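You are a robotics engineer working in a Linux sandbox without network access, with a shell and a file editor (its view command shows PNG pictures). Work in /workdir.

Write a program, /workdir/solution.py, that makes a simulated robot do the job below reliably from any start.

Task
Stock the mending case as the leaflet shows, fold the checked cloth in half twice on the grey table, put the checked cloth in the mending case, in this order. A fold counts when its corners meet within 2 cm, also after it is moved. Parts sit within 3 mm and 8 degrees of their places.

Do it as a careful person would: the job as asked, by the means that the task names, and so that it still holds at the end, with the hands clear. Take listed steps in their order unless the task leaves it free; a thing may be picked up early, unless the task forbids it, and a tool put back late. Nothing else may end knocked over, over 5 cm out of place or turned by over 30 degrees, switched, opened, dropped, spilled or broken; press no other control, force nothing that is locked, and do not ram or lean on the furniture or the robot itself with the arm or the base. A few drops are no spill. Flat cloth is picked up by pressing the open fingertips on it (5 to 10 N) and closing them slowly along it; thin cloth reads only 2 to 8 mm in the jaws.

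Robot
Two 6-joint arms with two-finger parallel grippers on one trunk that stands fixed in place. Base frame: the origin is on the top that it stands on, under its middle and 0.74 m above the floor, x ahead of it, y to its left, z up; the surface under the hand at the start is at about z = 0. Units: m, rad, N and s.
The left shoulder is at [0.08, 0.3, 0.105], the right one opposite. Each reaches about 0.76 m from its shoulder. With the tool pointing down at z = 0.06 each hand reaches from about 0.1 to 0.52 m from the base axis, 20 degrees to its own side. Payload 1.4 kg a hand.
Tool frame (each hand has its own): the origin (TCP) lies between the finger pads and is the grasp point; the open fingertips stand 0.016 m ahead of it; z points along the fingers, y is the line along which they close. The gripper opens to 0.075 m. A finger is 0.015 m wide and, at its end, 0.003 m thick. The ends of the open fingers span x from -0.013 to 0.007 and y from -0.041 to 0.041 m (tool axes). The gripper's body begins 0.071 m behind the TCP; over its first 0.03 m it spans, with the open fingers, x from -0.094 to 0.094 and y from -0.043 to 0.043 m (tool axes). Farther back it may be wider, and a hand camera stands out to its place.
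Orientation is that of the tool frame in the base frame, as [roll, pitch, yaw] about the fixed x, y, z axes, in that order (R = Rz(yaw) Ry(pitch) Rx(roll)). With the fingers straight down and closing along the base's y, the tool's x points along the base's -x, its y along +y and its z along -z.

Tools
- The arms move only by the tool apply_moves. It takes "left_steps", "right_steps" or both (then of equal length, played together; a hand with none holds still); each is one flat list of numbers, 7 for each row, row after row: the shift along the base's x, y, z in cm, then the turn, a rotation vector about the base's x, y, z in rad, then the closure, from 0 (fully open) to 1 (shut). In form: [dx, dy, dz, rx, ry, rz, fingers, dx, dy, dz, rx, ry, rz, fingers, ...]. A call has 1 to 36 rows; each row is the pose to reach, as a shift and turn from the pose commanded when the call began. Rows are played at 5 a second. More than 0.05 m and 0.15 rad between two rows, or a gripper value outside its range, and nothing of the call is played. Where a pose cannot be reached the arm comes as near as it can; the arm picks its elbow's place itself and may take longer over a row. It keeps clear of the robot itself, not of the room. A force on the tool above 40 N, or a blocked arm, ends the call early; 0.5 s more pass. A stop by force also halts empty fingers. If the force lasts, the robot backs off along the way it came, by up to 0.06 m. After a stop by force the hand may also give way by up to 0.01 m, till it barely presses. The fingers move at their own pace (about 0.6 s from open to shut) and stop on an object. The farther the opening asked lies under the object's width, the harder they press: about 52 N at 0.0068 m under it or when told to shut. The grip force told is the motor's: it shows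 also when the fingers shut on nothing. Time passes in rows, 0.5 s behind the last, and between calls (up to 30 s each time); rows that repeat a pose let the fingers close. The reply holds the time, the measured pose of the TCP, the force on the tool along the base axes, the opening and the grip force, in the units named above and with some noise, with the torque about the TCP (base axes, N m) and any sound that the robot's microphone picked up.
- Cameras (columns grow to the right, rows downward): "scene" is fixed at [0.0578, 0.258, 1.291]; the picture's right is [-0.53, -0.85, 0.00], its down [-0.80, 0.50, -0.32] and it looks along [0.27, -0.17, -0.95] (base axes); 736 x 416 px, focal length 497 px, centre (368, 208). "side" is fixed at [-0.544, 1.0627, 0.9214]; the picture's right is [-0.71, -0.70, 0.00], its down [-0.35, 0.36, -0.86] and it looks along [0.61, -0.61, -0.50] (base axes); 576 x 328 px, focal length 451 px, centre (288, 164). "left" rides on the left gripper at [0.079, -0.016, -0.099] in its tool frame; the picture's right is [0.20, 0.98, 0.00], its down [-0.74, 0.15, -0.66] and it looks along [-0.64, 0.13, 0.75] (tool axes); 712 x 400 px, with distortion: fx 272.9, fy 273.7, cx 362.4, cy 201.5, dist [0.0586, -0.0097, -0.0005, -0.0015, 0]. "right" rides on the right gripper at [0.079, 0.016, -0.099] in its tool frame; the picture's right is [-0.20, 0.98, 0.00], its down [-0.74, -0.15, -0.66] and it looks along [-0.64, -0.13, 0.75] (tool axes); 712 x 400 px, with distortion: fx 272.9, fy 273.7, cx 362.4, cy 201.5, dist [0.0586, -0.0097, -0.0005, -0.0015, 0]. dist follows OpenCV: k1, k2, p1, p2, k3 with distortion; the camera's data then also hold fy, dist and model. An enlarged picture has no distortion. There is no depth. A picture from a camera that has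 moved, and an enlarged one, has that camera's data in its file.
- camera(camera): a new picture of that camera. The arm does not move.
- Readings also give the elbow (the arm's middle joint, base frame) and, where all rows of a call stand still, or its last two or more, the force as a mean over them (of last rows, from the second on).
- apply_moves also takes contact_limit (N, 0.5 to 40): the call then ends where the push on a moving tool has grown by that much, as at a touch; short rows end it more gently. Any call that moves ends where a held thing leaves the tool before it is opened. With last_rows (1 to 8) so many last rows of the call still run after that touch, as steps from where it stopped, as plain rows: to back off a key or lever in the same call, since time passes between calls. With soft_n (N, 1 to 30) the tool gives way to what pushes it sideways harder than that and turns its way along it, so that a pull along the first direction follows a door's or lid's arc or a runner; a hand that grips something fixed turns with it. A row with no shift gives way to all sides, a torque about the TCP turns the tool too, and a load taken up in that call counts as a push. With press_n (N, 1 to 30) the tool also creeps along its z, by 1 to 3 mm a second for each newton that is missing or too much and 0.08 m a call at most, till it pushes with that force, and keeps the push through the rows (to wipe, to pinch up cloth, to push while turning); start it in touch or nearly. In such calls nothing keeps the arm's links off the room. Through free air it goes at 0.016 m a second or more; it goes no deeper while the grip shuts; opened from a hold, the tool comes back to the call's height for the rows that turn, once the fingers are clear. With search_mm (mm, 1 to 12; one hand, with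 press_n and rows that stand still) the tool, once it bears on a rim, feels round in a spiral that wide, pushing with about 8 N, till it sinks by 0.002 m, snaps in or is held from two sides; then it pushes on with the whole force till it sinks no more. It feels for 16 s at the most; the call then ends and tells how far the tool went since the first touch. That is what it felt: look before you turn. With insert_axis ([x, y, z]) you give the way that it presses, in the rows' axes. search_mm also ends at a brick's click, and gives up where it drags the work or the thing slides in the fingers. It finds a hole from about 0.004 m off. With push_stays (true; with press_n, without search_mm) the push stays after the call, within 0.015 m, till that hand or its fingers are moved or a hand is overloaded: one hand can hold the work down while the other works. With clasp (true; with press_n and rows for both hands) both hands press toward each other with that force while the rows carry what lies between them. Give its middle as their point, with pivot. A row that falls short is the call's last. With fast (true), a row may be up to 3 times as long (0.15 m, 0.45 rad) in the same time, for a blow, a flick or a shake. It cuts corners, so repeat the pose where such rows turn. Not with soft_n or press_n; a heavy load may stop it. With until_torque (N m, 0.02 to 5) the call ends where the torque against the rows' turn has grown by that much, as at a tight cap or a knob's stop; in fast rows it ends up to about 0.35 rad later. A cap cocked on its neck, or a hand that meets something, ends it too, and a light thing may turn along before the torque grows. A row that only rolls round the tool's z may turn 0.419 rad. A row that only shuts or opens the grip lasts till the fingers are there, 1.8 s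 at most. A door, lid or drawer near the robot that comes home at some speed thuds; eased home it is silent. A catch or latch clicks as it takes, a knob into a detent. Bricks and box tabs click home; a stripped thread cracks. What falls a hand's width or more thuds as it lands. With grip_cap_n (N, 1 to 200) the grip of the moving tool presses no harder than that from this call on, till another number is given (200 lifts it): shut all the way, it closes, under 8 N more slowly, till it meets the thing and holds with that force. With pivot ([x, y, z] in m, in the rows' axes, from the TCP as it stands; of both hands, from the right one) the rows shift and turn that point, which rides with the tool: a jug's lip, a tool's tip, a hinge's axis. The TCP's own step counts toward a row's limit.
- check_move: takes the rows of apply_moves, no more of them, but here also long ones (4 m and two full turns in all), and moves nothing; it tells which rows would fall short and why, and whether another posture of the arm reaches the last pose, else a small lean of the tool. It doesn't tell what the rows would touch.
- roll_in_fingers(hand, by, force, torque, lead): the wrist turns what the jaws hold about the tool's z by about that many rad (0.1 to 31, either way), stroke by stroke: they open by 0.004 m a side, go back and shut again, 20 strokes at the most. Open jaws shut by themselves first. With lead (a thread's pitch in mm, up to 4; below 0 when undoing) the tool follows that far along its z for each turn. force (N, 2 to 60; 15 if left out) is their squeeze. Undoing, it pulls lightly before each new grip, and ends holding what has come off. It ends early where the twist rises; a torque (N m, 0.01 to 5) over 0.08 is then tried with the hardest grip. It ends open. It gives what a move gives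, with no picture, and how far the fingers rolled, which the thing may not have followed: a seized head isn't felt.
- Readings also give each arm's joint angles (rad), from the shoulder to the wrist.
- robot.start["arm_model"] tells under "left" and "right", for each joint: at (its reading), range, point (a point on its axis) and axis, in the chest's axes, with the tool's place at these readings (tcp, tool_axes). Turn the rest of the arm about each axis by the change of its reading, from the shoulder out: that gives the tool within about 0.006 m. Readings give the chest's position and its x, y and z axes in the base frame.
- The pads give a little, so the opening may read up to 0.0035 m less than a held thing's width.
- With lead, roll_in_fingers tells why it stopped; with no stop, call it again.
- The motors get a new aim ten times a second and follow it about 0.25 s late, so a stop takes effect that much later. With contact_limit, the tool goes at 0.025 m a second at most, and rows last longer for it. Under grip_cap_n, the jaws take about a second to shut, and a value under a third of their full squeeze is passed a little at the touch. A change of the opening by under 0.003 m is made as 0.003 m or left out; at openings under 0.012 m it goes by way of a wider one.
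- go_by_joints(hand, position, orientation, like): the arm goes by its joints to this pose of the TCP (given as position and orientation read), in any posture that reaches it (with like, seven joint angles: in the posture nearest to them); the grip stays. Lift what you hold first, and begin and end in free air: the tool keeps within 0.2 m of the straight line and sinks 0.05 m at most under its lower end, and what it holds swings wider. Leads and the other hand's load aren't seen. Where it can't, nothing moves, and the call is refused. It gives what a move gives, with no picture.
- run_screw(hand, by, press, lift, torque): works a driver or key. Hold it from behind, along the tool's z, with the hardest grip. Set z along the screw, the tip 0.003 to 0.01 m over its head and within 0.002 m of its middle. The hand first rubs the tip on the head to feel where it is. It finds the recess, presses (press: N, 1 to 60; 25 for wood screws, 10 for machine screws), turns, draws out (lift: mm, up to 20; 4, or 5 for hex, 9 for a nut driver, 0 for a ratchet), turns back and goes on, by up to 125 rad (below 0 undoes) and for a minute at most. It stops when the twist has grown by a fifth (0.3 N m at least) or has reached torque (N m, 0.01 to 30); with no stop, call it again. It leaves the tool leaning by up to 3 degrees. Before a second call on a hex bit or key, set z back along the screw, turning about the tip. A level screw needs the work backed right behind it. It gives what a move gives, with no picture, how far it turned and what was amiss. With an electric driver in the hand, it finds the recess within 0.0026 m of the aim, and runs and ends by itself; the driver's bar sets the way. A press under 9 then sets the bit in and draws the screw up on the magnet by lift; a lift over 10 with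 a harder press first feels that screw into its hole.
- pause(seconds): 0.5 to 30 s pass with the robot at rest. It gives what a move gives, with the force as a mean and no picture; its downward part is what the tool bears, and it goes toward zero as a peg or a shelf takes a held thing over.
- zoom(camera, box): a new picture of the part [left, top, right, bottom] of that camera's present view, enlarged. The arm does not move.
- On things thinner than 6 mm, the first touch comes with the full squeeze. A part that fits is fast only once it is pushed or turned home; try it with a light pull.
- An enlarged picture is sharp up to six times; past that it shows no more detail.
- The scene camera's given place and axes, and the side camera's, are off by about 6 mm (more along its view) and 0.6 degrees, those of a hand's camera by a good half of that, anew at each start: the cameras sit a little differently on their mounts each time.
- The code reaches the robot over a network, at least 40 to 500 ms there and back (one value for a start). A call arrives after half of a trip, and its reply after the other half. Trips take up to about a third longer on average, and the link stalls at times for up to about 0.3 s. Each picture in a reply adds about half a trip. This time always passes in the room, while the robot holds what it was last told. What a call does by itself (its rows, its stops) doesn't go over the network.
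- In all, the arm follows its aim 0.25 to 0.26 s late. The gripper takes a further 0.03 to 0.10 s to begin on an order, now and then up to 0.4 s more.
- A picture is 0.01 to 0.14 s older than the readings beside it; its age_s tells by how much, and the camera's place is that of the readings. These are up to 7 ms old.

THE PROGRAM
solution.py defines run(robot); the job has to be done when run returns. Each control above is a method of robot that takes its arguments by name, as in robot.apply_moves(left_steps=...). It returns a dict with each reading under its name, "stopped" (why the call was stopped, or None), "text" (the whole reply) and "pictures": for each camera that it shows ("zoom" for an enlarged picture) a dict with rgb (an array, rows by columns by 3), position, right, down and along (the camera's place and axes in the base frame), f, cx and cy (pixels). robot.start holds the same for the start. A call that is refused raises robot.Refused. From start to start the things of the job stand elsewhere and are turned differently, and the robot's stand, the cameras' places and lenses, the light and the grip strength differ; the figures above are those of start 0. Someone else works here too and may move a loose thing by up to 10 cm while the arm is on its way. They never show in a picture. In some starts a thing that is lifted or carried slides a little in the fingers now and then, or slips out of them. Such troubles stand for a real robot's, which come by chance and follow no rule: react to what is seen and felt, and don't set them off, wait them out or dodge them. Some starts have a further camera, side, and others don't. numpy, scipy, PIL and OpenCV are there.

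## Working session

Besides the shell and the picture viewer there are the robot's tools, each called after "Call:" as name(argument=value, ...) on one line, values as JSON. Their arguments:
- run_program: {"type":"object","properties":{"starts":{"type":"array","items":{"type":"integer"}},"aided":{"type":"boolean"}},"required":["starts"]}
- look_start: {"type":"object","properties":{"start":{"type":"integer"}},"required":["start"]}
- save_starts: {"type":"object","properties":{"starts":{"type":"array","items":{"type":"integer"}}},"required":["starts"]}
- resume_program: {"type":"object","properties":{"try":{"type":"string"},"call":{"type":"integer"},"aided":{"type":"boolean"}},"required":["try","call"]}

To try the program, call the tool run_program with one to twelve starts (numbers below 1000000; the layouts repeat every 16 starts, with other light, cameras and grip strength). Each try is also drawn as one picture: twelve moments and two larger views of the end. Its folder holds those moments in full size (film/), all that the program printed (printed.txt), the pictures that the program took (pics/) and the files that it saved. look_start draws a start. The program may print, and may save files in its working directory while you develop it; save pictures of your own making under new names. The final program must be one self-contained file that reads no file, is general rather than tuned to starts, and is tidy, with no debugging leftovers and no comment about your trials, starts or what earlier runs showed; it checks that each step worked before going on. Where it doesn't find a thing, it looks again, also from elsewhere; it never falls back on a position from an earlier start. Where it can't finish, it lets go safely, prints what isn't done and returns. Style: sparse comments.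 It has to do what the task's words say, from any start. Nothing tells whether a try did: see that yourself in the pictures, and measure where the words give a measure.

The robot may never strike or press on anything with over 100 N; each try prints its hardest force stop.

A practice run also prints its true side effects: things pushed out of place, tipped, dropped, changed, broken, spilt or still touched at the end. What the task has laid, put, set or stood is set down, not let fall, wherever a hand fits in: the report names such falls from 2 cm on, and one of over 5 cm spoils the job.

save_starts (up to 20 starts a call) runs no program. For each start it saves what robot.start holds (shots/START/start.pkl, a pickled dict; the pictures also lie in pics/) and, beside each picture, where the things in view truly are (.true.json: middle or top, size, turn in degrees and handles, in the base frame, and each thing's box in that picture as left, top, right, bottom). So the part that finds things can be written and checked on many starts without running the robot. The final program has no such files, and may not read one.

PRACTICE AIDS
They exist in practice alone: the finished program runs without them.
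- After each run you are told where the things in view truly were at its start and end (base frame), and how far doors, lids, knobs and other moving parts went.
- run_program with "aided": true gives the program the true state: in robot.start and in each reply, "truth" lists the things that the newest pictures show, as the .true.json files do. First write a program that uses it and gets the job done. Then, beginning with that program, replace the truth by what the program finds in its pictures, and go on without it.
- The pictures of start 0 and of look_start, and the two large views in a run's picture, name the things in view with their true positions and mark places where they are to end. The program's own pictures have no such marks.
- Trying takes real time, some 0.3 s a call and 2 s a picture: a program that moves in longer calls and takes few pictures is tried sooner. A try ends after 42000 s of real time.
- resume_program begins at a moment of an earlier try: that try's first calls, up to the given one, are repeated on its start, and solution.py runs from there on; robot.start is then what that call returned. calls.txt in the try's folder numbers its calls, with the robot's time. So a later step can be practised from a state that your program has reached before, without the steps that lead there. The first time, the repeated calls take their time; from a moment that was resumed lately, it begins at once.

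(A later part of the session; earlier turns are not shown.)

View /workdir/v/a.png

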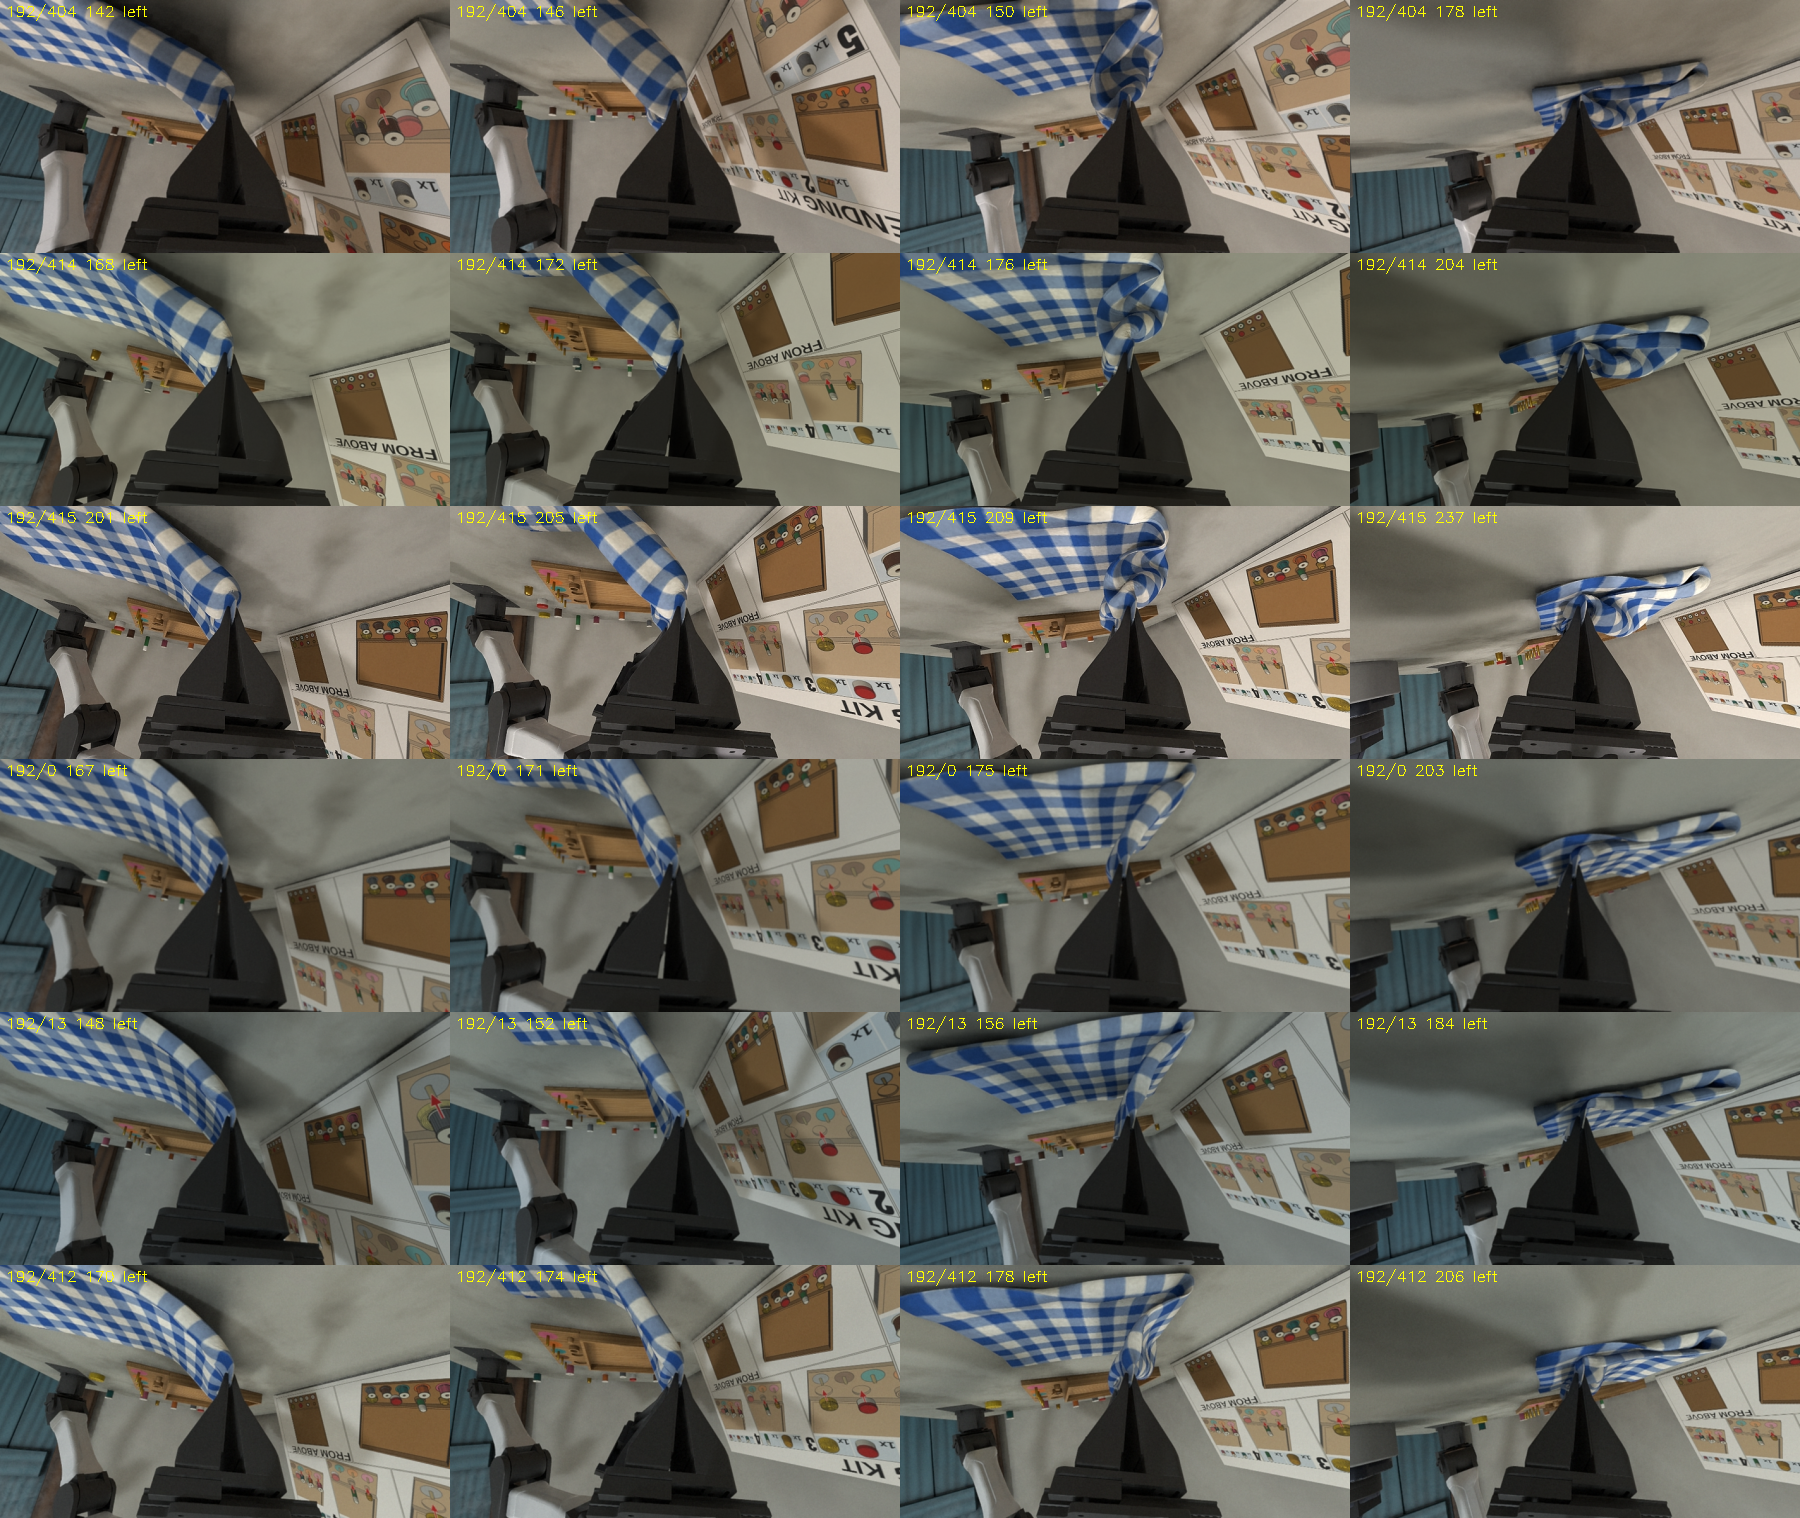

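```bash
cd /workdir && python3 vw.py "see_corners:l:0:.2,0,.6 dev_look:l:-5:.25,.1,.5 dev_look:l:-4:.25,.1,.5 dev_look:l:-3:.15,0,.6" 192/404 192/414 192/415 192/0 192/13 192/412
```

```text
(no output)
```

View /workdir/v/a.png

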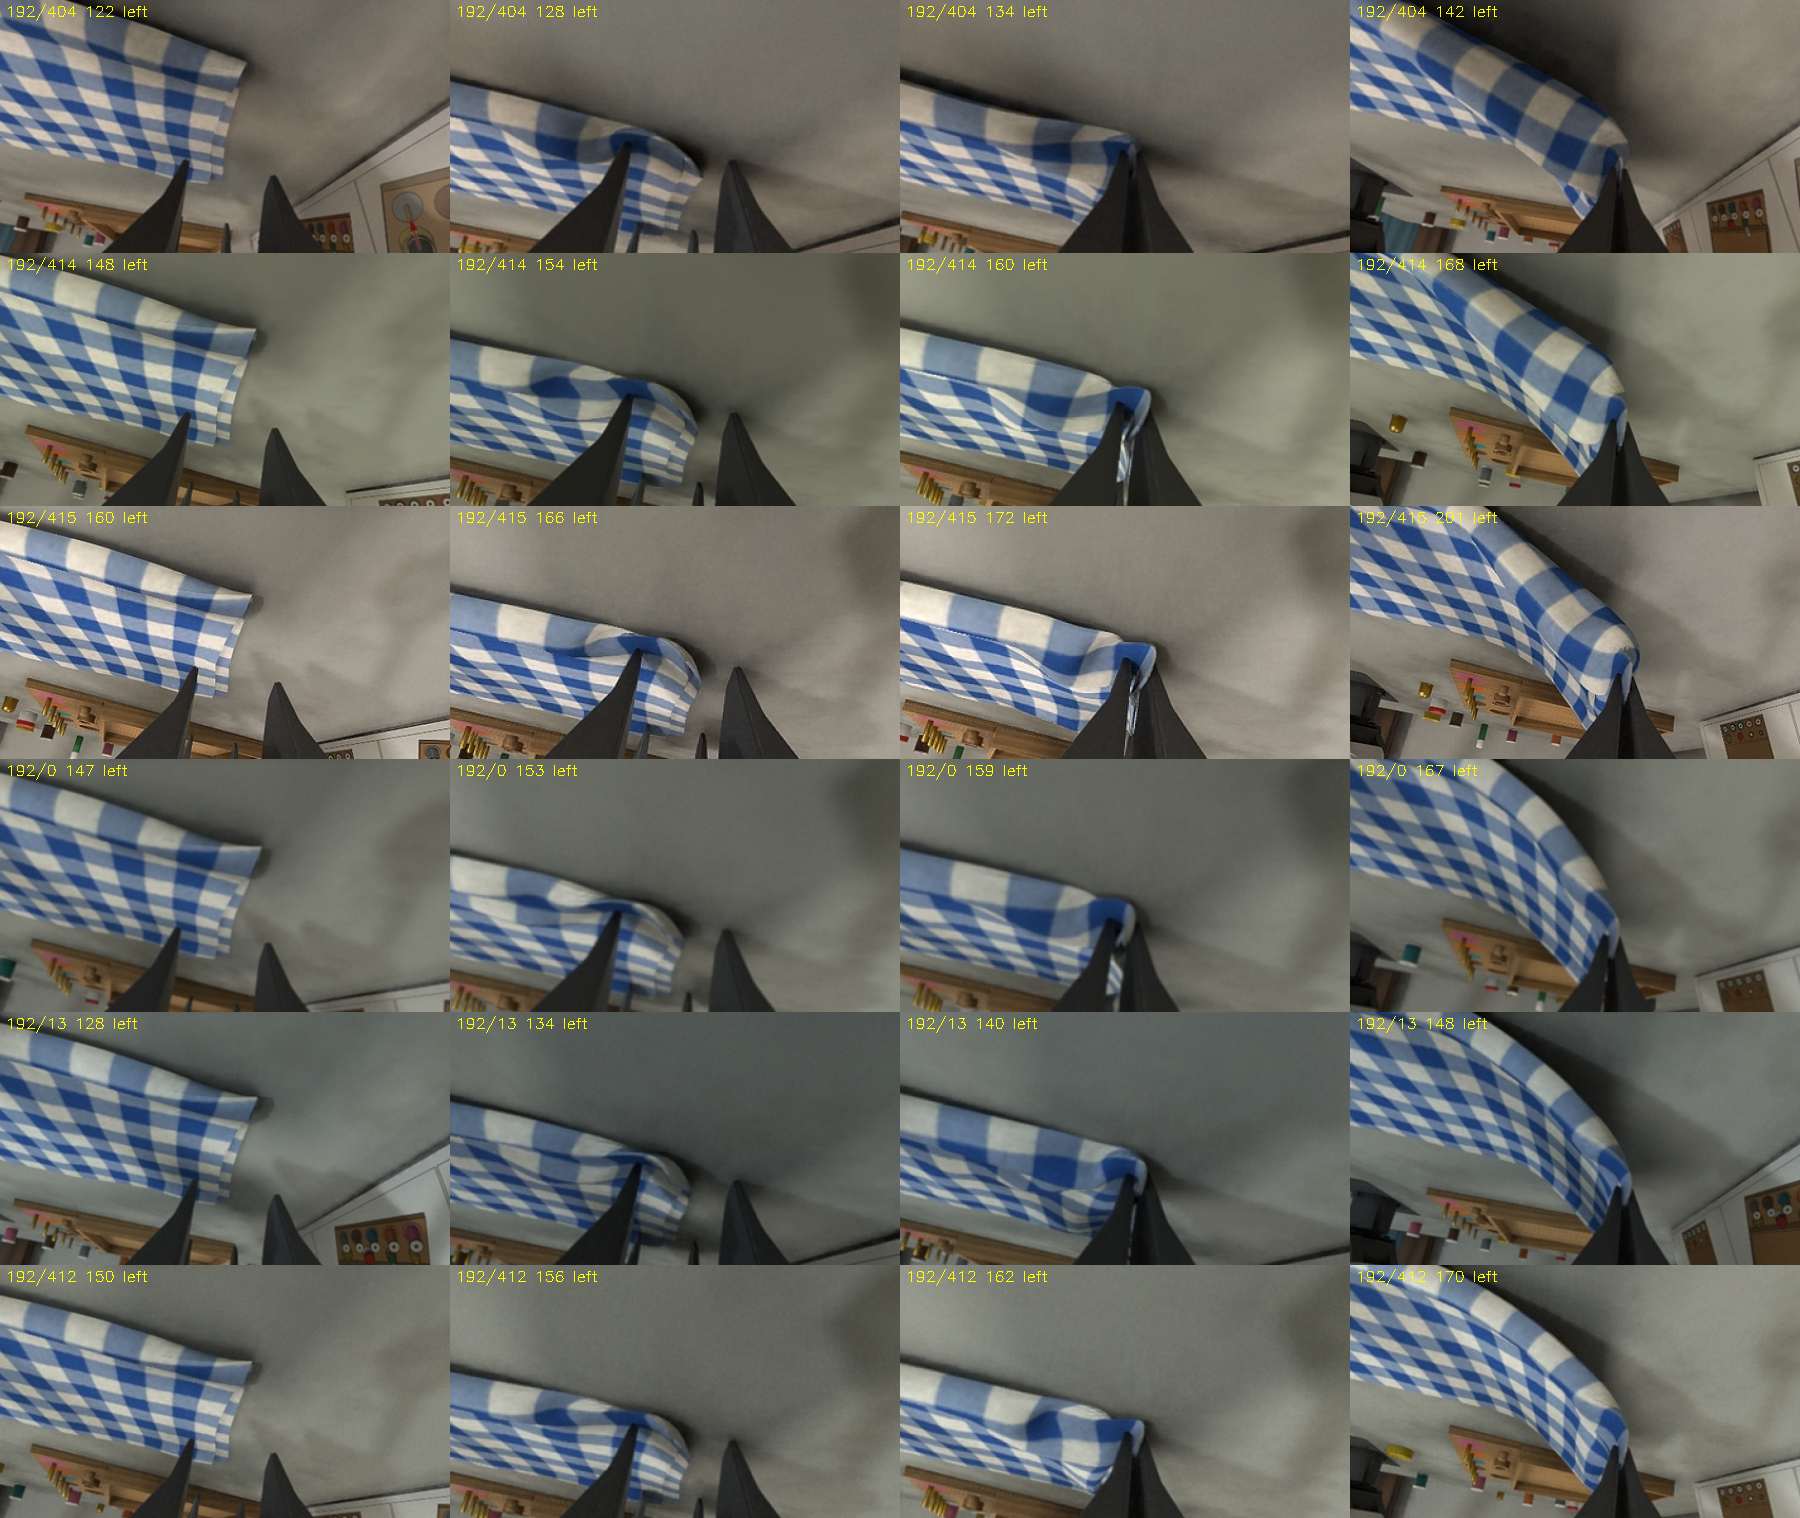

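```bash
cd /workdir; for r in 150 160 165 170 174 176 177 178 179 180 183; do d=$(ls -d runs/${r}_* | head -1); echo $r $(grep -A3 "^class SecondFold" $d/solution.py | grep -o "INSETS.*") $(grep -o "^VAR=.*" $d/solution.py | cut -c1-200); done
```

```text
150 INSETS, SPLAYS, STRETCH = 2, (.028, .029), (.6, .55), .005 VAR={n:dict(half=.167, trials=[_V[i%4]]*2) for i,n in enumerate(_S)}
160 INSETS, DEPTHS, SPLAYS, STRETCH = 2, (.028, .032), (.03, .0285), (.6, .55), .005 VAR={n:dict(look=1) for n in (0,157,189,173,2,13,6,9,61,109,125,141)}
165 INSETS, DEPTHS, SPLAYS, STRETCH = 2, (.028, .032), (.03, .0285), (.6, .55), .005
170
174 INSETS, DEPTHS, SPLAYS, STRETCH = 2, (.028, .032), (.03, .0285), (.6, .55), .005
176 INSETS, DEPTHS, SPLAYS, STRETCH = 2, (.028, .032), (.03, .0285), (.6, .55), .005
177 INSETS, DEPTHS, SPLAYS, STRETCH = 2, (.028, .032), (.03, .0285), (.6, .55), .005
178 INSETS, DEPTHS, SPLAYS, STRETCH = 2, (.028, .032), (.03, .0285), (.6, .55), .005 VAR={n:(A,B)[i%2] for i,n in enumerate([0,6,2,9,13,29,45,61,77,93,109,189])}
179 INSETS, DEPTHS, SPLAYS, STRETCH = 2, (.028, .032), (.03, .0285), (.6, .55), .005 VAR={n:(A,B)[i%2] for i,n in enumerate([0,6,2,9,13,29,45,61,77,93,109,189])}
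180 INSETS, DEPTHS, SPLAYS, STRETCH = 2, (.028, .032), (.03, .0285), (.6, .55), .005 VAR={n:dict(look=1,stow=1) for n in range(500)}
183 INSETS, DEPTHS, SPLAYS, STRETCH = 2, (.028, .032), (.03, .0285), (.6, .55), .005 VAR={**{n:VC for n in (406,410,45,415,0,403)},**{n:VD for n in (414,13,404,109,405,401)}}ls: cannot access 'runs/170_*': No such file or directory
grep: /solution.py: No such file or directory
grep: /solution.py: No such file or directory
```

```bash
cd /workdir && cat > t167.py <<'E'
"""t167.py REGEX 'who:cam:k:x,y,s' ... montage in a grid, one cell group per run"""
import sys,re,os
from devlib import *
spec=[s.split(':') for s in sys.argv[2].split()]; cells=[]; W=int(sys.argv[3]) if sys.argv[3:] else 300; H=W*9//16
for name in sorted(os.listdir('runs')):
    if not re.match(sys.argv[1],name): continue
    V=runviews(name); log=open(f'runs/{name}/log.txt').read()
    n0=int((re.findall(r'(\d+) \d+s +STATE ready2',log) or [0])[-1]); ims=[]
    for who,cam,k,*box in spec:
        L=[v for v in V if v['n']>=n0 and who in v['who'] and v['camera'][0]==cam]
        if len(L)<=max(int(k),-1-int(k)): ims.append(np.zeros((H,W,3),np.uint8)); continue
        v=L[int(k)]; im=cv2.imread(v['file'])
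        if box: x,y,s=map(float,box[0].split(',')); h,w=im.shape[:2]; im=im[int(y*h):int((y+s)*h),int(x*w):int((x+s)*w)]
        im=cv2.resize(im,(W,H),interpolation=cv2.INTER_CUBIC if im.shape[1]<W else cv2.INTER_AREA); cv2.putText(im,name.replace('_start','/'),(5,14),0,.45,(0,255,255),1); ims.append(im)
    cells.append(np.hstack(ims))
n=max(1,1800//cells[0].shape[1])
while len(cells)%n: cells.append(cells[0]*0)
cv2.imwrite('v/a.png',np.vstack([np.hstack(cells[i:i+n]) for i in range(0,len(cells),n)]))
E
python3 t167.py 192_ "dev_look:l:-5:.32,.27,.26 dev_look:l:-4:.32,.27,.26 dev_look:l:-3:.15,0,.5"; grep -h "NOTE width" runs/192_*/log.txt | awk '{printf "%s ",$NF}'
```

```text
152.0 146.7 146.1 147.3 154.0 152.5 145.2 150.0 144.0 153.8 159.0 149.2 
```

View /workdir/v/a.png

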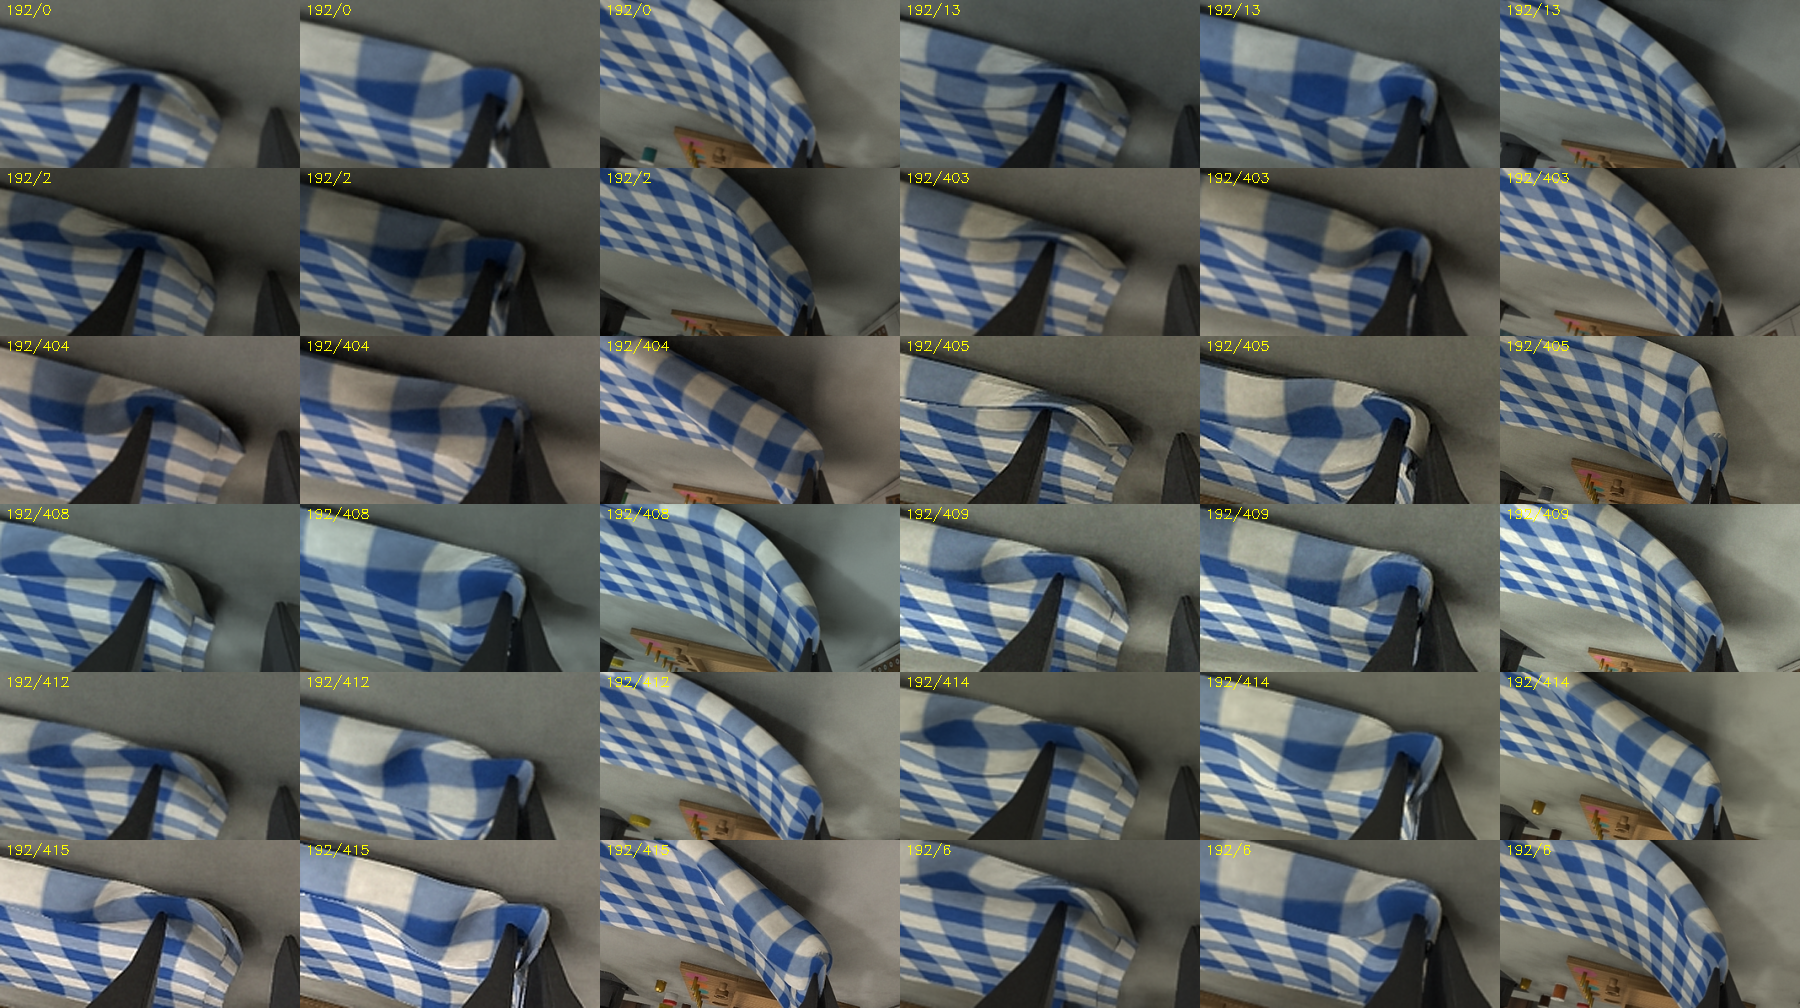

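```bash
cd /workdir && cat > t168.py <<'E'
from devlib import *
import re,os
ridge={524:2,526:2,531:2,533:2,541:2,547:2,527:1,542:1,529:1,540:1,404:2,414:2,415:2,405:.5}
out=[]
for name in sorted(os.listdir('runs')):
    if not re.match(sys.argv[1],name): continue
    t=open(f'runs/{name}/log.txt').read()
    if 'STATE fold2' not in t: continue
    w=re.findall(r'NOTE width (\S+)',t); t=t[t.index('STATE ready2'):]
    f=state(f'{name}/state_ready2.pkl'); h=float(re.findall(r'NOTE aside \S+ (\S+)',t)[-1]); a=np.array([-np.sin(h),np.cos(h),0]); b=np.array([np.cos(h),np.sin(h),0])
    P=lambda tag:np.array([[float(x) for x in w.split(',')] for w in re.findall(rf'now {tag} (.*)',t)[0].replace('|','').split()])
    s=[(P(k)[4]-P(k)[5])@a for k in ('pressed','shut','lift','high')]; p=P('pressed')
    out.append((ridge.get(int(name.split('start')[1]),0),float(w[0]),name,len(w),f.sheet.size.min()*1000,np.round(s),np.round([(p[4]-p[0])@a,(p[4]-p[3])@a]),round((P('lift')[4]-P('lift')[5])@b),re.findall(r'GAP (\S+ \S+)\n',t)[-1]))
for o in sorted(out): print(o[0],o[1],o[2].replace('_start','/'),o[3],'sheet %.0f'%o[4],'spacing',o[5],'to c0,c3',o[6],'skew',o[7],o[8])
E
python3 t168.py '(189|191|192)_'
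```

```text
0 144.0 192/412 1 sheet 173 spacing [110. 107. 103. 105.] to c0,c3 [146. 145.] skew -6 2.4 1.7
0 145.2 192/408 1 sheet 173 spacing [109. 103. 102. 105.] to c0,c3 [143. 146.] skew -7 2.6 2.4
0 146.1 192/2 1 sheet 173 spacing [111. 107. 102. 104.] to c0,c3 [146. 145.] skew -1 2.5 2.8
0 146.4 189/525 1 sheet 175 spacing [113. 108. 103. 107.] to c0,c3 [143. 148.] skew -5 2.2 2.5
0 146.7 192/13 1 sheet 172 spacing [110. 105. 103. 105.] to c0,c3 [142. 142.] skew -5 2.8 2.4
0 147.3 192/403 1 sheet 176 spacing [113. 109. 105. 107.] to c0,c3 [145. 146.] skew -6 2.9 2.7
0 147.9 191/536 1 sheet 176 spacing [111. 105. 104. 106.] to c0,c3 [140. 146.] skew -2 2.8 3.2
0 148.7 191/546 1 sheet 178 spacing [114. 109. 104. 104.] to c0,c3 [143. 147.] skew -11 2.9 2.9
0 148.9 189/528 1 sheet 173 spacing [110. 104. 102. 104.] to c0,c3 [140. 146.] skew -5 2.6 2.6
0 149.2 192/6 1 sheet 172 spacing [111. 105. 103. 105.] to c0,c3 [143. 144.] skew -1 2.7 2.5
0 149.6 189/522 1 sheet 173 spacing [112. 106. 105. 110.] to c0,c3 [144. 147.] skew -9 2.3 2.7
0 150.0 191/537 1 sheet 176 spacing [113. 109. 105. 107.] to c0,c3 [142. 142.] skew -8 2.3 2.0
0 150.0 192/409 1 sheet 176 spacing [114. 108. 105. 108.] to c0,c3 [143. 144.] skew -8 2.7 1.9
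0 150.4 189/532 1 sheet 176 spacing [115. 108. 104. 106.] to c0,c3 [143. 148.] skew -12 2.8 2.5
0 151.9 191/538 1 sheet 172 spacing [115. 109. 105. 111.] to c0,c3 [148. 146.] skew -5 2.5 2.4
0 152.0 192/0 1 sheet 173 spacing [113. 108. 104. 108.] to c0,c3 [142. 141.] skew -2 2.4 2.6
0 152.6 189/530 1 sheet 173 spacing [118. 113. 110. 112.] to c0,c3 [147. 150.] skew -11 2.7 2.7
0 153.2 191/543 1 sheet 179 spacing [112. 107. 105. 109.] to c0,c3 [143. 146.] skew -11 2.9 2.6
0 154.8 189/523 1 sheet 175 spacing [118. 114. 109. 110.] to c0,c3 [148. 147.] skew -8 2.9 2.6
0 156.3 191/539 1 sheet 179 spacing [122. 118. 111. 113.] to c0,c3 [149. 156.] skew -8 2.5 3.2
0 160.8 191/544 1 sheet 175 spacing [115. 113. 108. 111.] to c0,c3 [145. 137.] skew -10 2.4 2.6
0.5 152.5 192/405 1 sheet 169 spacing [113. 108. 101. 106.] to c0,c3 [144. 144.] skew -11 2.8 2.4
1 146.9 191/540 1 sheet 172 spacing [111. 104.  93.  97.] to c0,c3 [148. 147.] skew -14 2.3 2.7
1 150.5 189/527 1 sheet 172 spacing [114. 108. 105. 109.] to c0,c3 [143. 144.] skew -7 2.3 2.3
1 154.6 191/529 1 sheet 176 spacing [117. 118. 110. 114.] to c0,c3 [147. 153.] skew -1 2.4 2.1
1 155.5 191/542 1 sheet 172 spacing [118. 112. 107. 113.] to c0,c3 [144. 145.] skew -10 3.0 2.6
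2 149.3 189/533 1 sheet 172 spacing [110. 101.  98. 101.] to c0,c3 [140. 142.] skew -4 1.9 3.4
2 153.3 191/547 1 sheet 178 spacing [116. 107. 103. 105.] to c0,c3 [148. 148.] skew -11 4.1 3.1
2 153.6 189/526 1 sheet 177 spacing [113. 110. 103. 108.] to c0,c3 [143. 143.] skew -9 2.5 2.2
2 153.8 192/414 1 sheet 171 spacing [115. 111. 104. 107.] to c0,c3 [144. 145.] skew -12 2.5 2.7
2 154.0 192/404 1 sheet 175 spacing [118. 115. 107. 112.] to c0,c3 [147. 153.] skew -13 2.4 2.4
2 157.4 189/531 1 sheet 177 spacing [117. 109. 106. 109.] to c0,c3 [150. 149.] skew -13 3.1 2.9
2 158.0 191/541 1 sheet 172 spacing [120. 112. 107. 110.] to c0,c3 [148. 139.] skew -12 3.2 2.8
2 159.0 192/415 1 sheet 175 spacing [113. 109. 101. 106.] to c0,c3 [144. 146.] skew -9 2.5 2.5
2 160.6 189/524 1 sheet 175 spacing [116. 112. 105. 107.] to c0,c3 [147. 143.] skew -9 2.5 2.7
```

```bash
cd /workdir; for s in 0 2 6 9 13 29 45 61 77 93 109 125 141 157 173 189 400 401 403 404 405 406 408 409 410 412 414 415; do echo -n "$s: "; for d in runs/18[0-6]_start$s runs/192_start$s; do [ -f $d/log.txt ] && grep -m1 "NOTE width" $d/log.txt | awk '{printf "%.0f ",$NF}'; done; echo -n "| "; done
```

```text
0: 156 155 155 152 | 2: 146 146 | 6: 154 149 | 9: 150 | 13: 153 153 147 | 29: | 45: 150 151 151 | 61: | 77: | 93: | 109: 148 147 | 125: | 141: | 157: | 173: | 189: | 400: 154 157 159 | 401: 151 150 147 152 150 | 403: 146 150 157 150 145 147 | 404: 152 151 151 151 154 | 405: 150 150 155 155 155 152 | 406: 152 153 153 152 154 | 408: 149 147 145 | 409: 149 156 150 | 410: 161 158 158 158 157 | 412: 145 146 144 | 414: 154 157 149 155 154 | 415: 162 158 160 157 159 | 
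```

```bash
cd /workdir && cat > e.py <<'E'
from ed import *
f='7_cloth.py'
sub(f,'(.6, .55), .005\n','(.6, .55), 0\n')
sub(f,'    TILT, LANDING = .35, -.027\n','    TILT, LANDING = .35, -.027\n    SPREAD = .012\n')
sub(f,'''    def missed(self):
        """The right hand has also''','''    def pinch(self, arms, attempt):
        """The pinch draws the hands together, and the slack between them would make a lengthwise pleat."""
        super().pinch(arms, attempt)
        left = self.rig.left
        if left in arms:
            self.corners[left] = self.corners[left] - self.SPREAD * self.inward(left)

    def missed(self):
        """The right hand has also''')
sub(f,"dev_now(self.rig, 'checked')  #D","dev_now(self.rig, 'checked'); dev_look(self.arms)  #D")
E
python3 e.py; cat > x/var.py <<'E'
VAR={n:dict(look=1,stow=1,SPREAD=.018 if n in (13,45,401,406,410,414) else .012) for n in range(600)}
E
python3 bx.py x/var.py x/c20.py && python3 -u mock.py 45 | grep -v "not where it\|TIGHT" | tail -3 | cut -c1-150
```

```text
2806 lines
18 32s  slide [0.3    0.0753 0.    ] -0.2 left right [0.27 0.18 0.29 0.2 ] [ 0.27 -0.06  0.25 -0.04] expect sheet [301.  72.] 0.05 [340. 340.] 0.93
71 156s  slide [0.28   0.0553 0.    ] -1.5708 left right [0.32 0.21 0.4  0.06] [ 0.32 -0.03  0.16  0.06] expect sheet [283.  55.] -1.50 [166. 333.] 1.
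131 301s  slide [ 0.3641 -0.0242  0.    ] -1.5784 left [ 0.35  0.1   0.41 -0.07] expect sheet [360. -40.] -1.52 [166. 166.] 1.00
```

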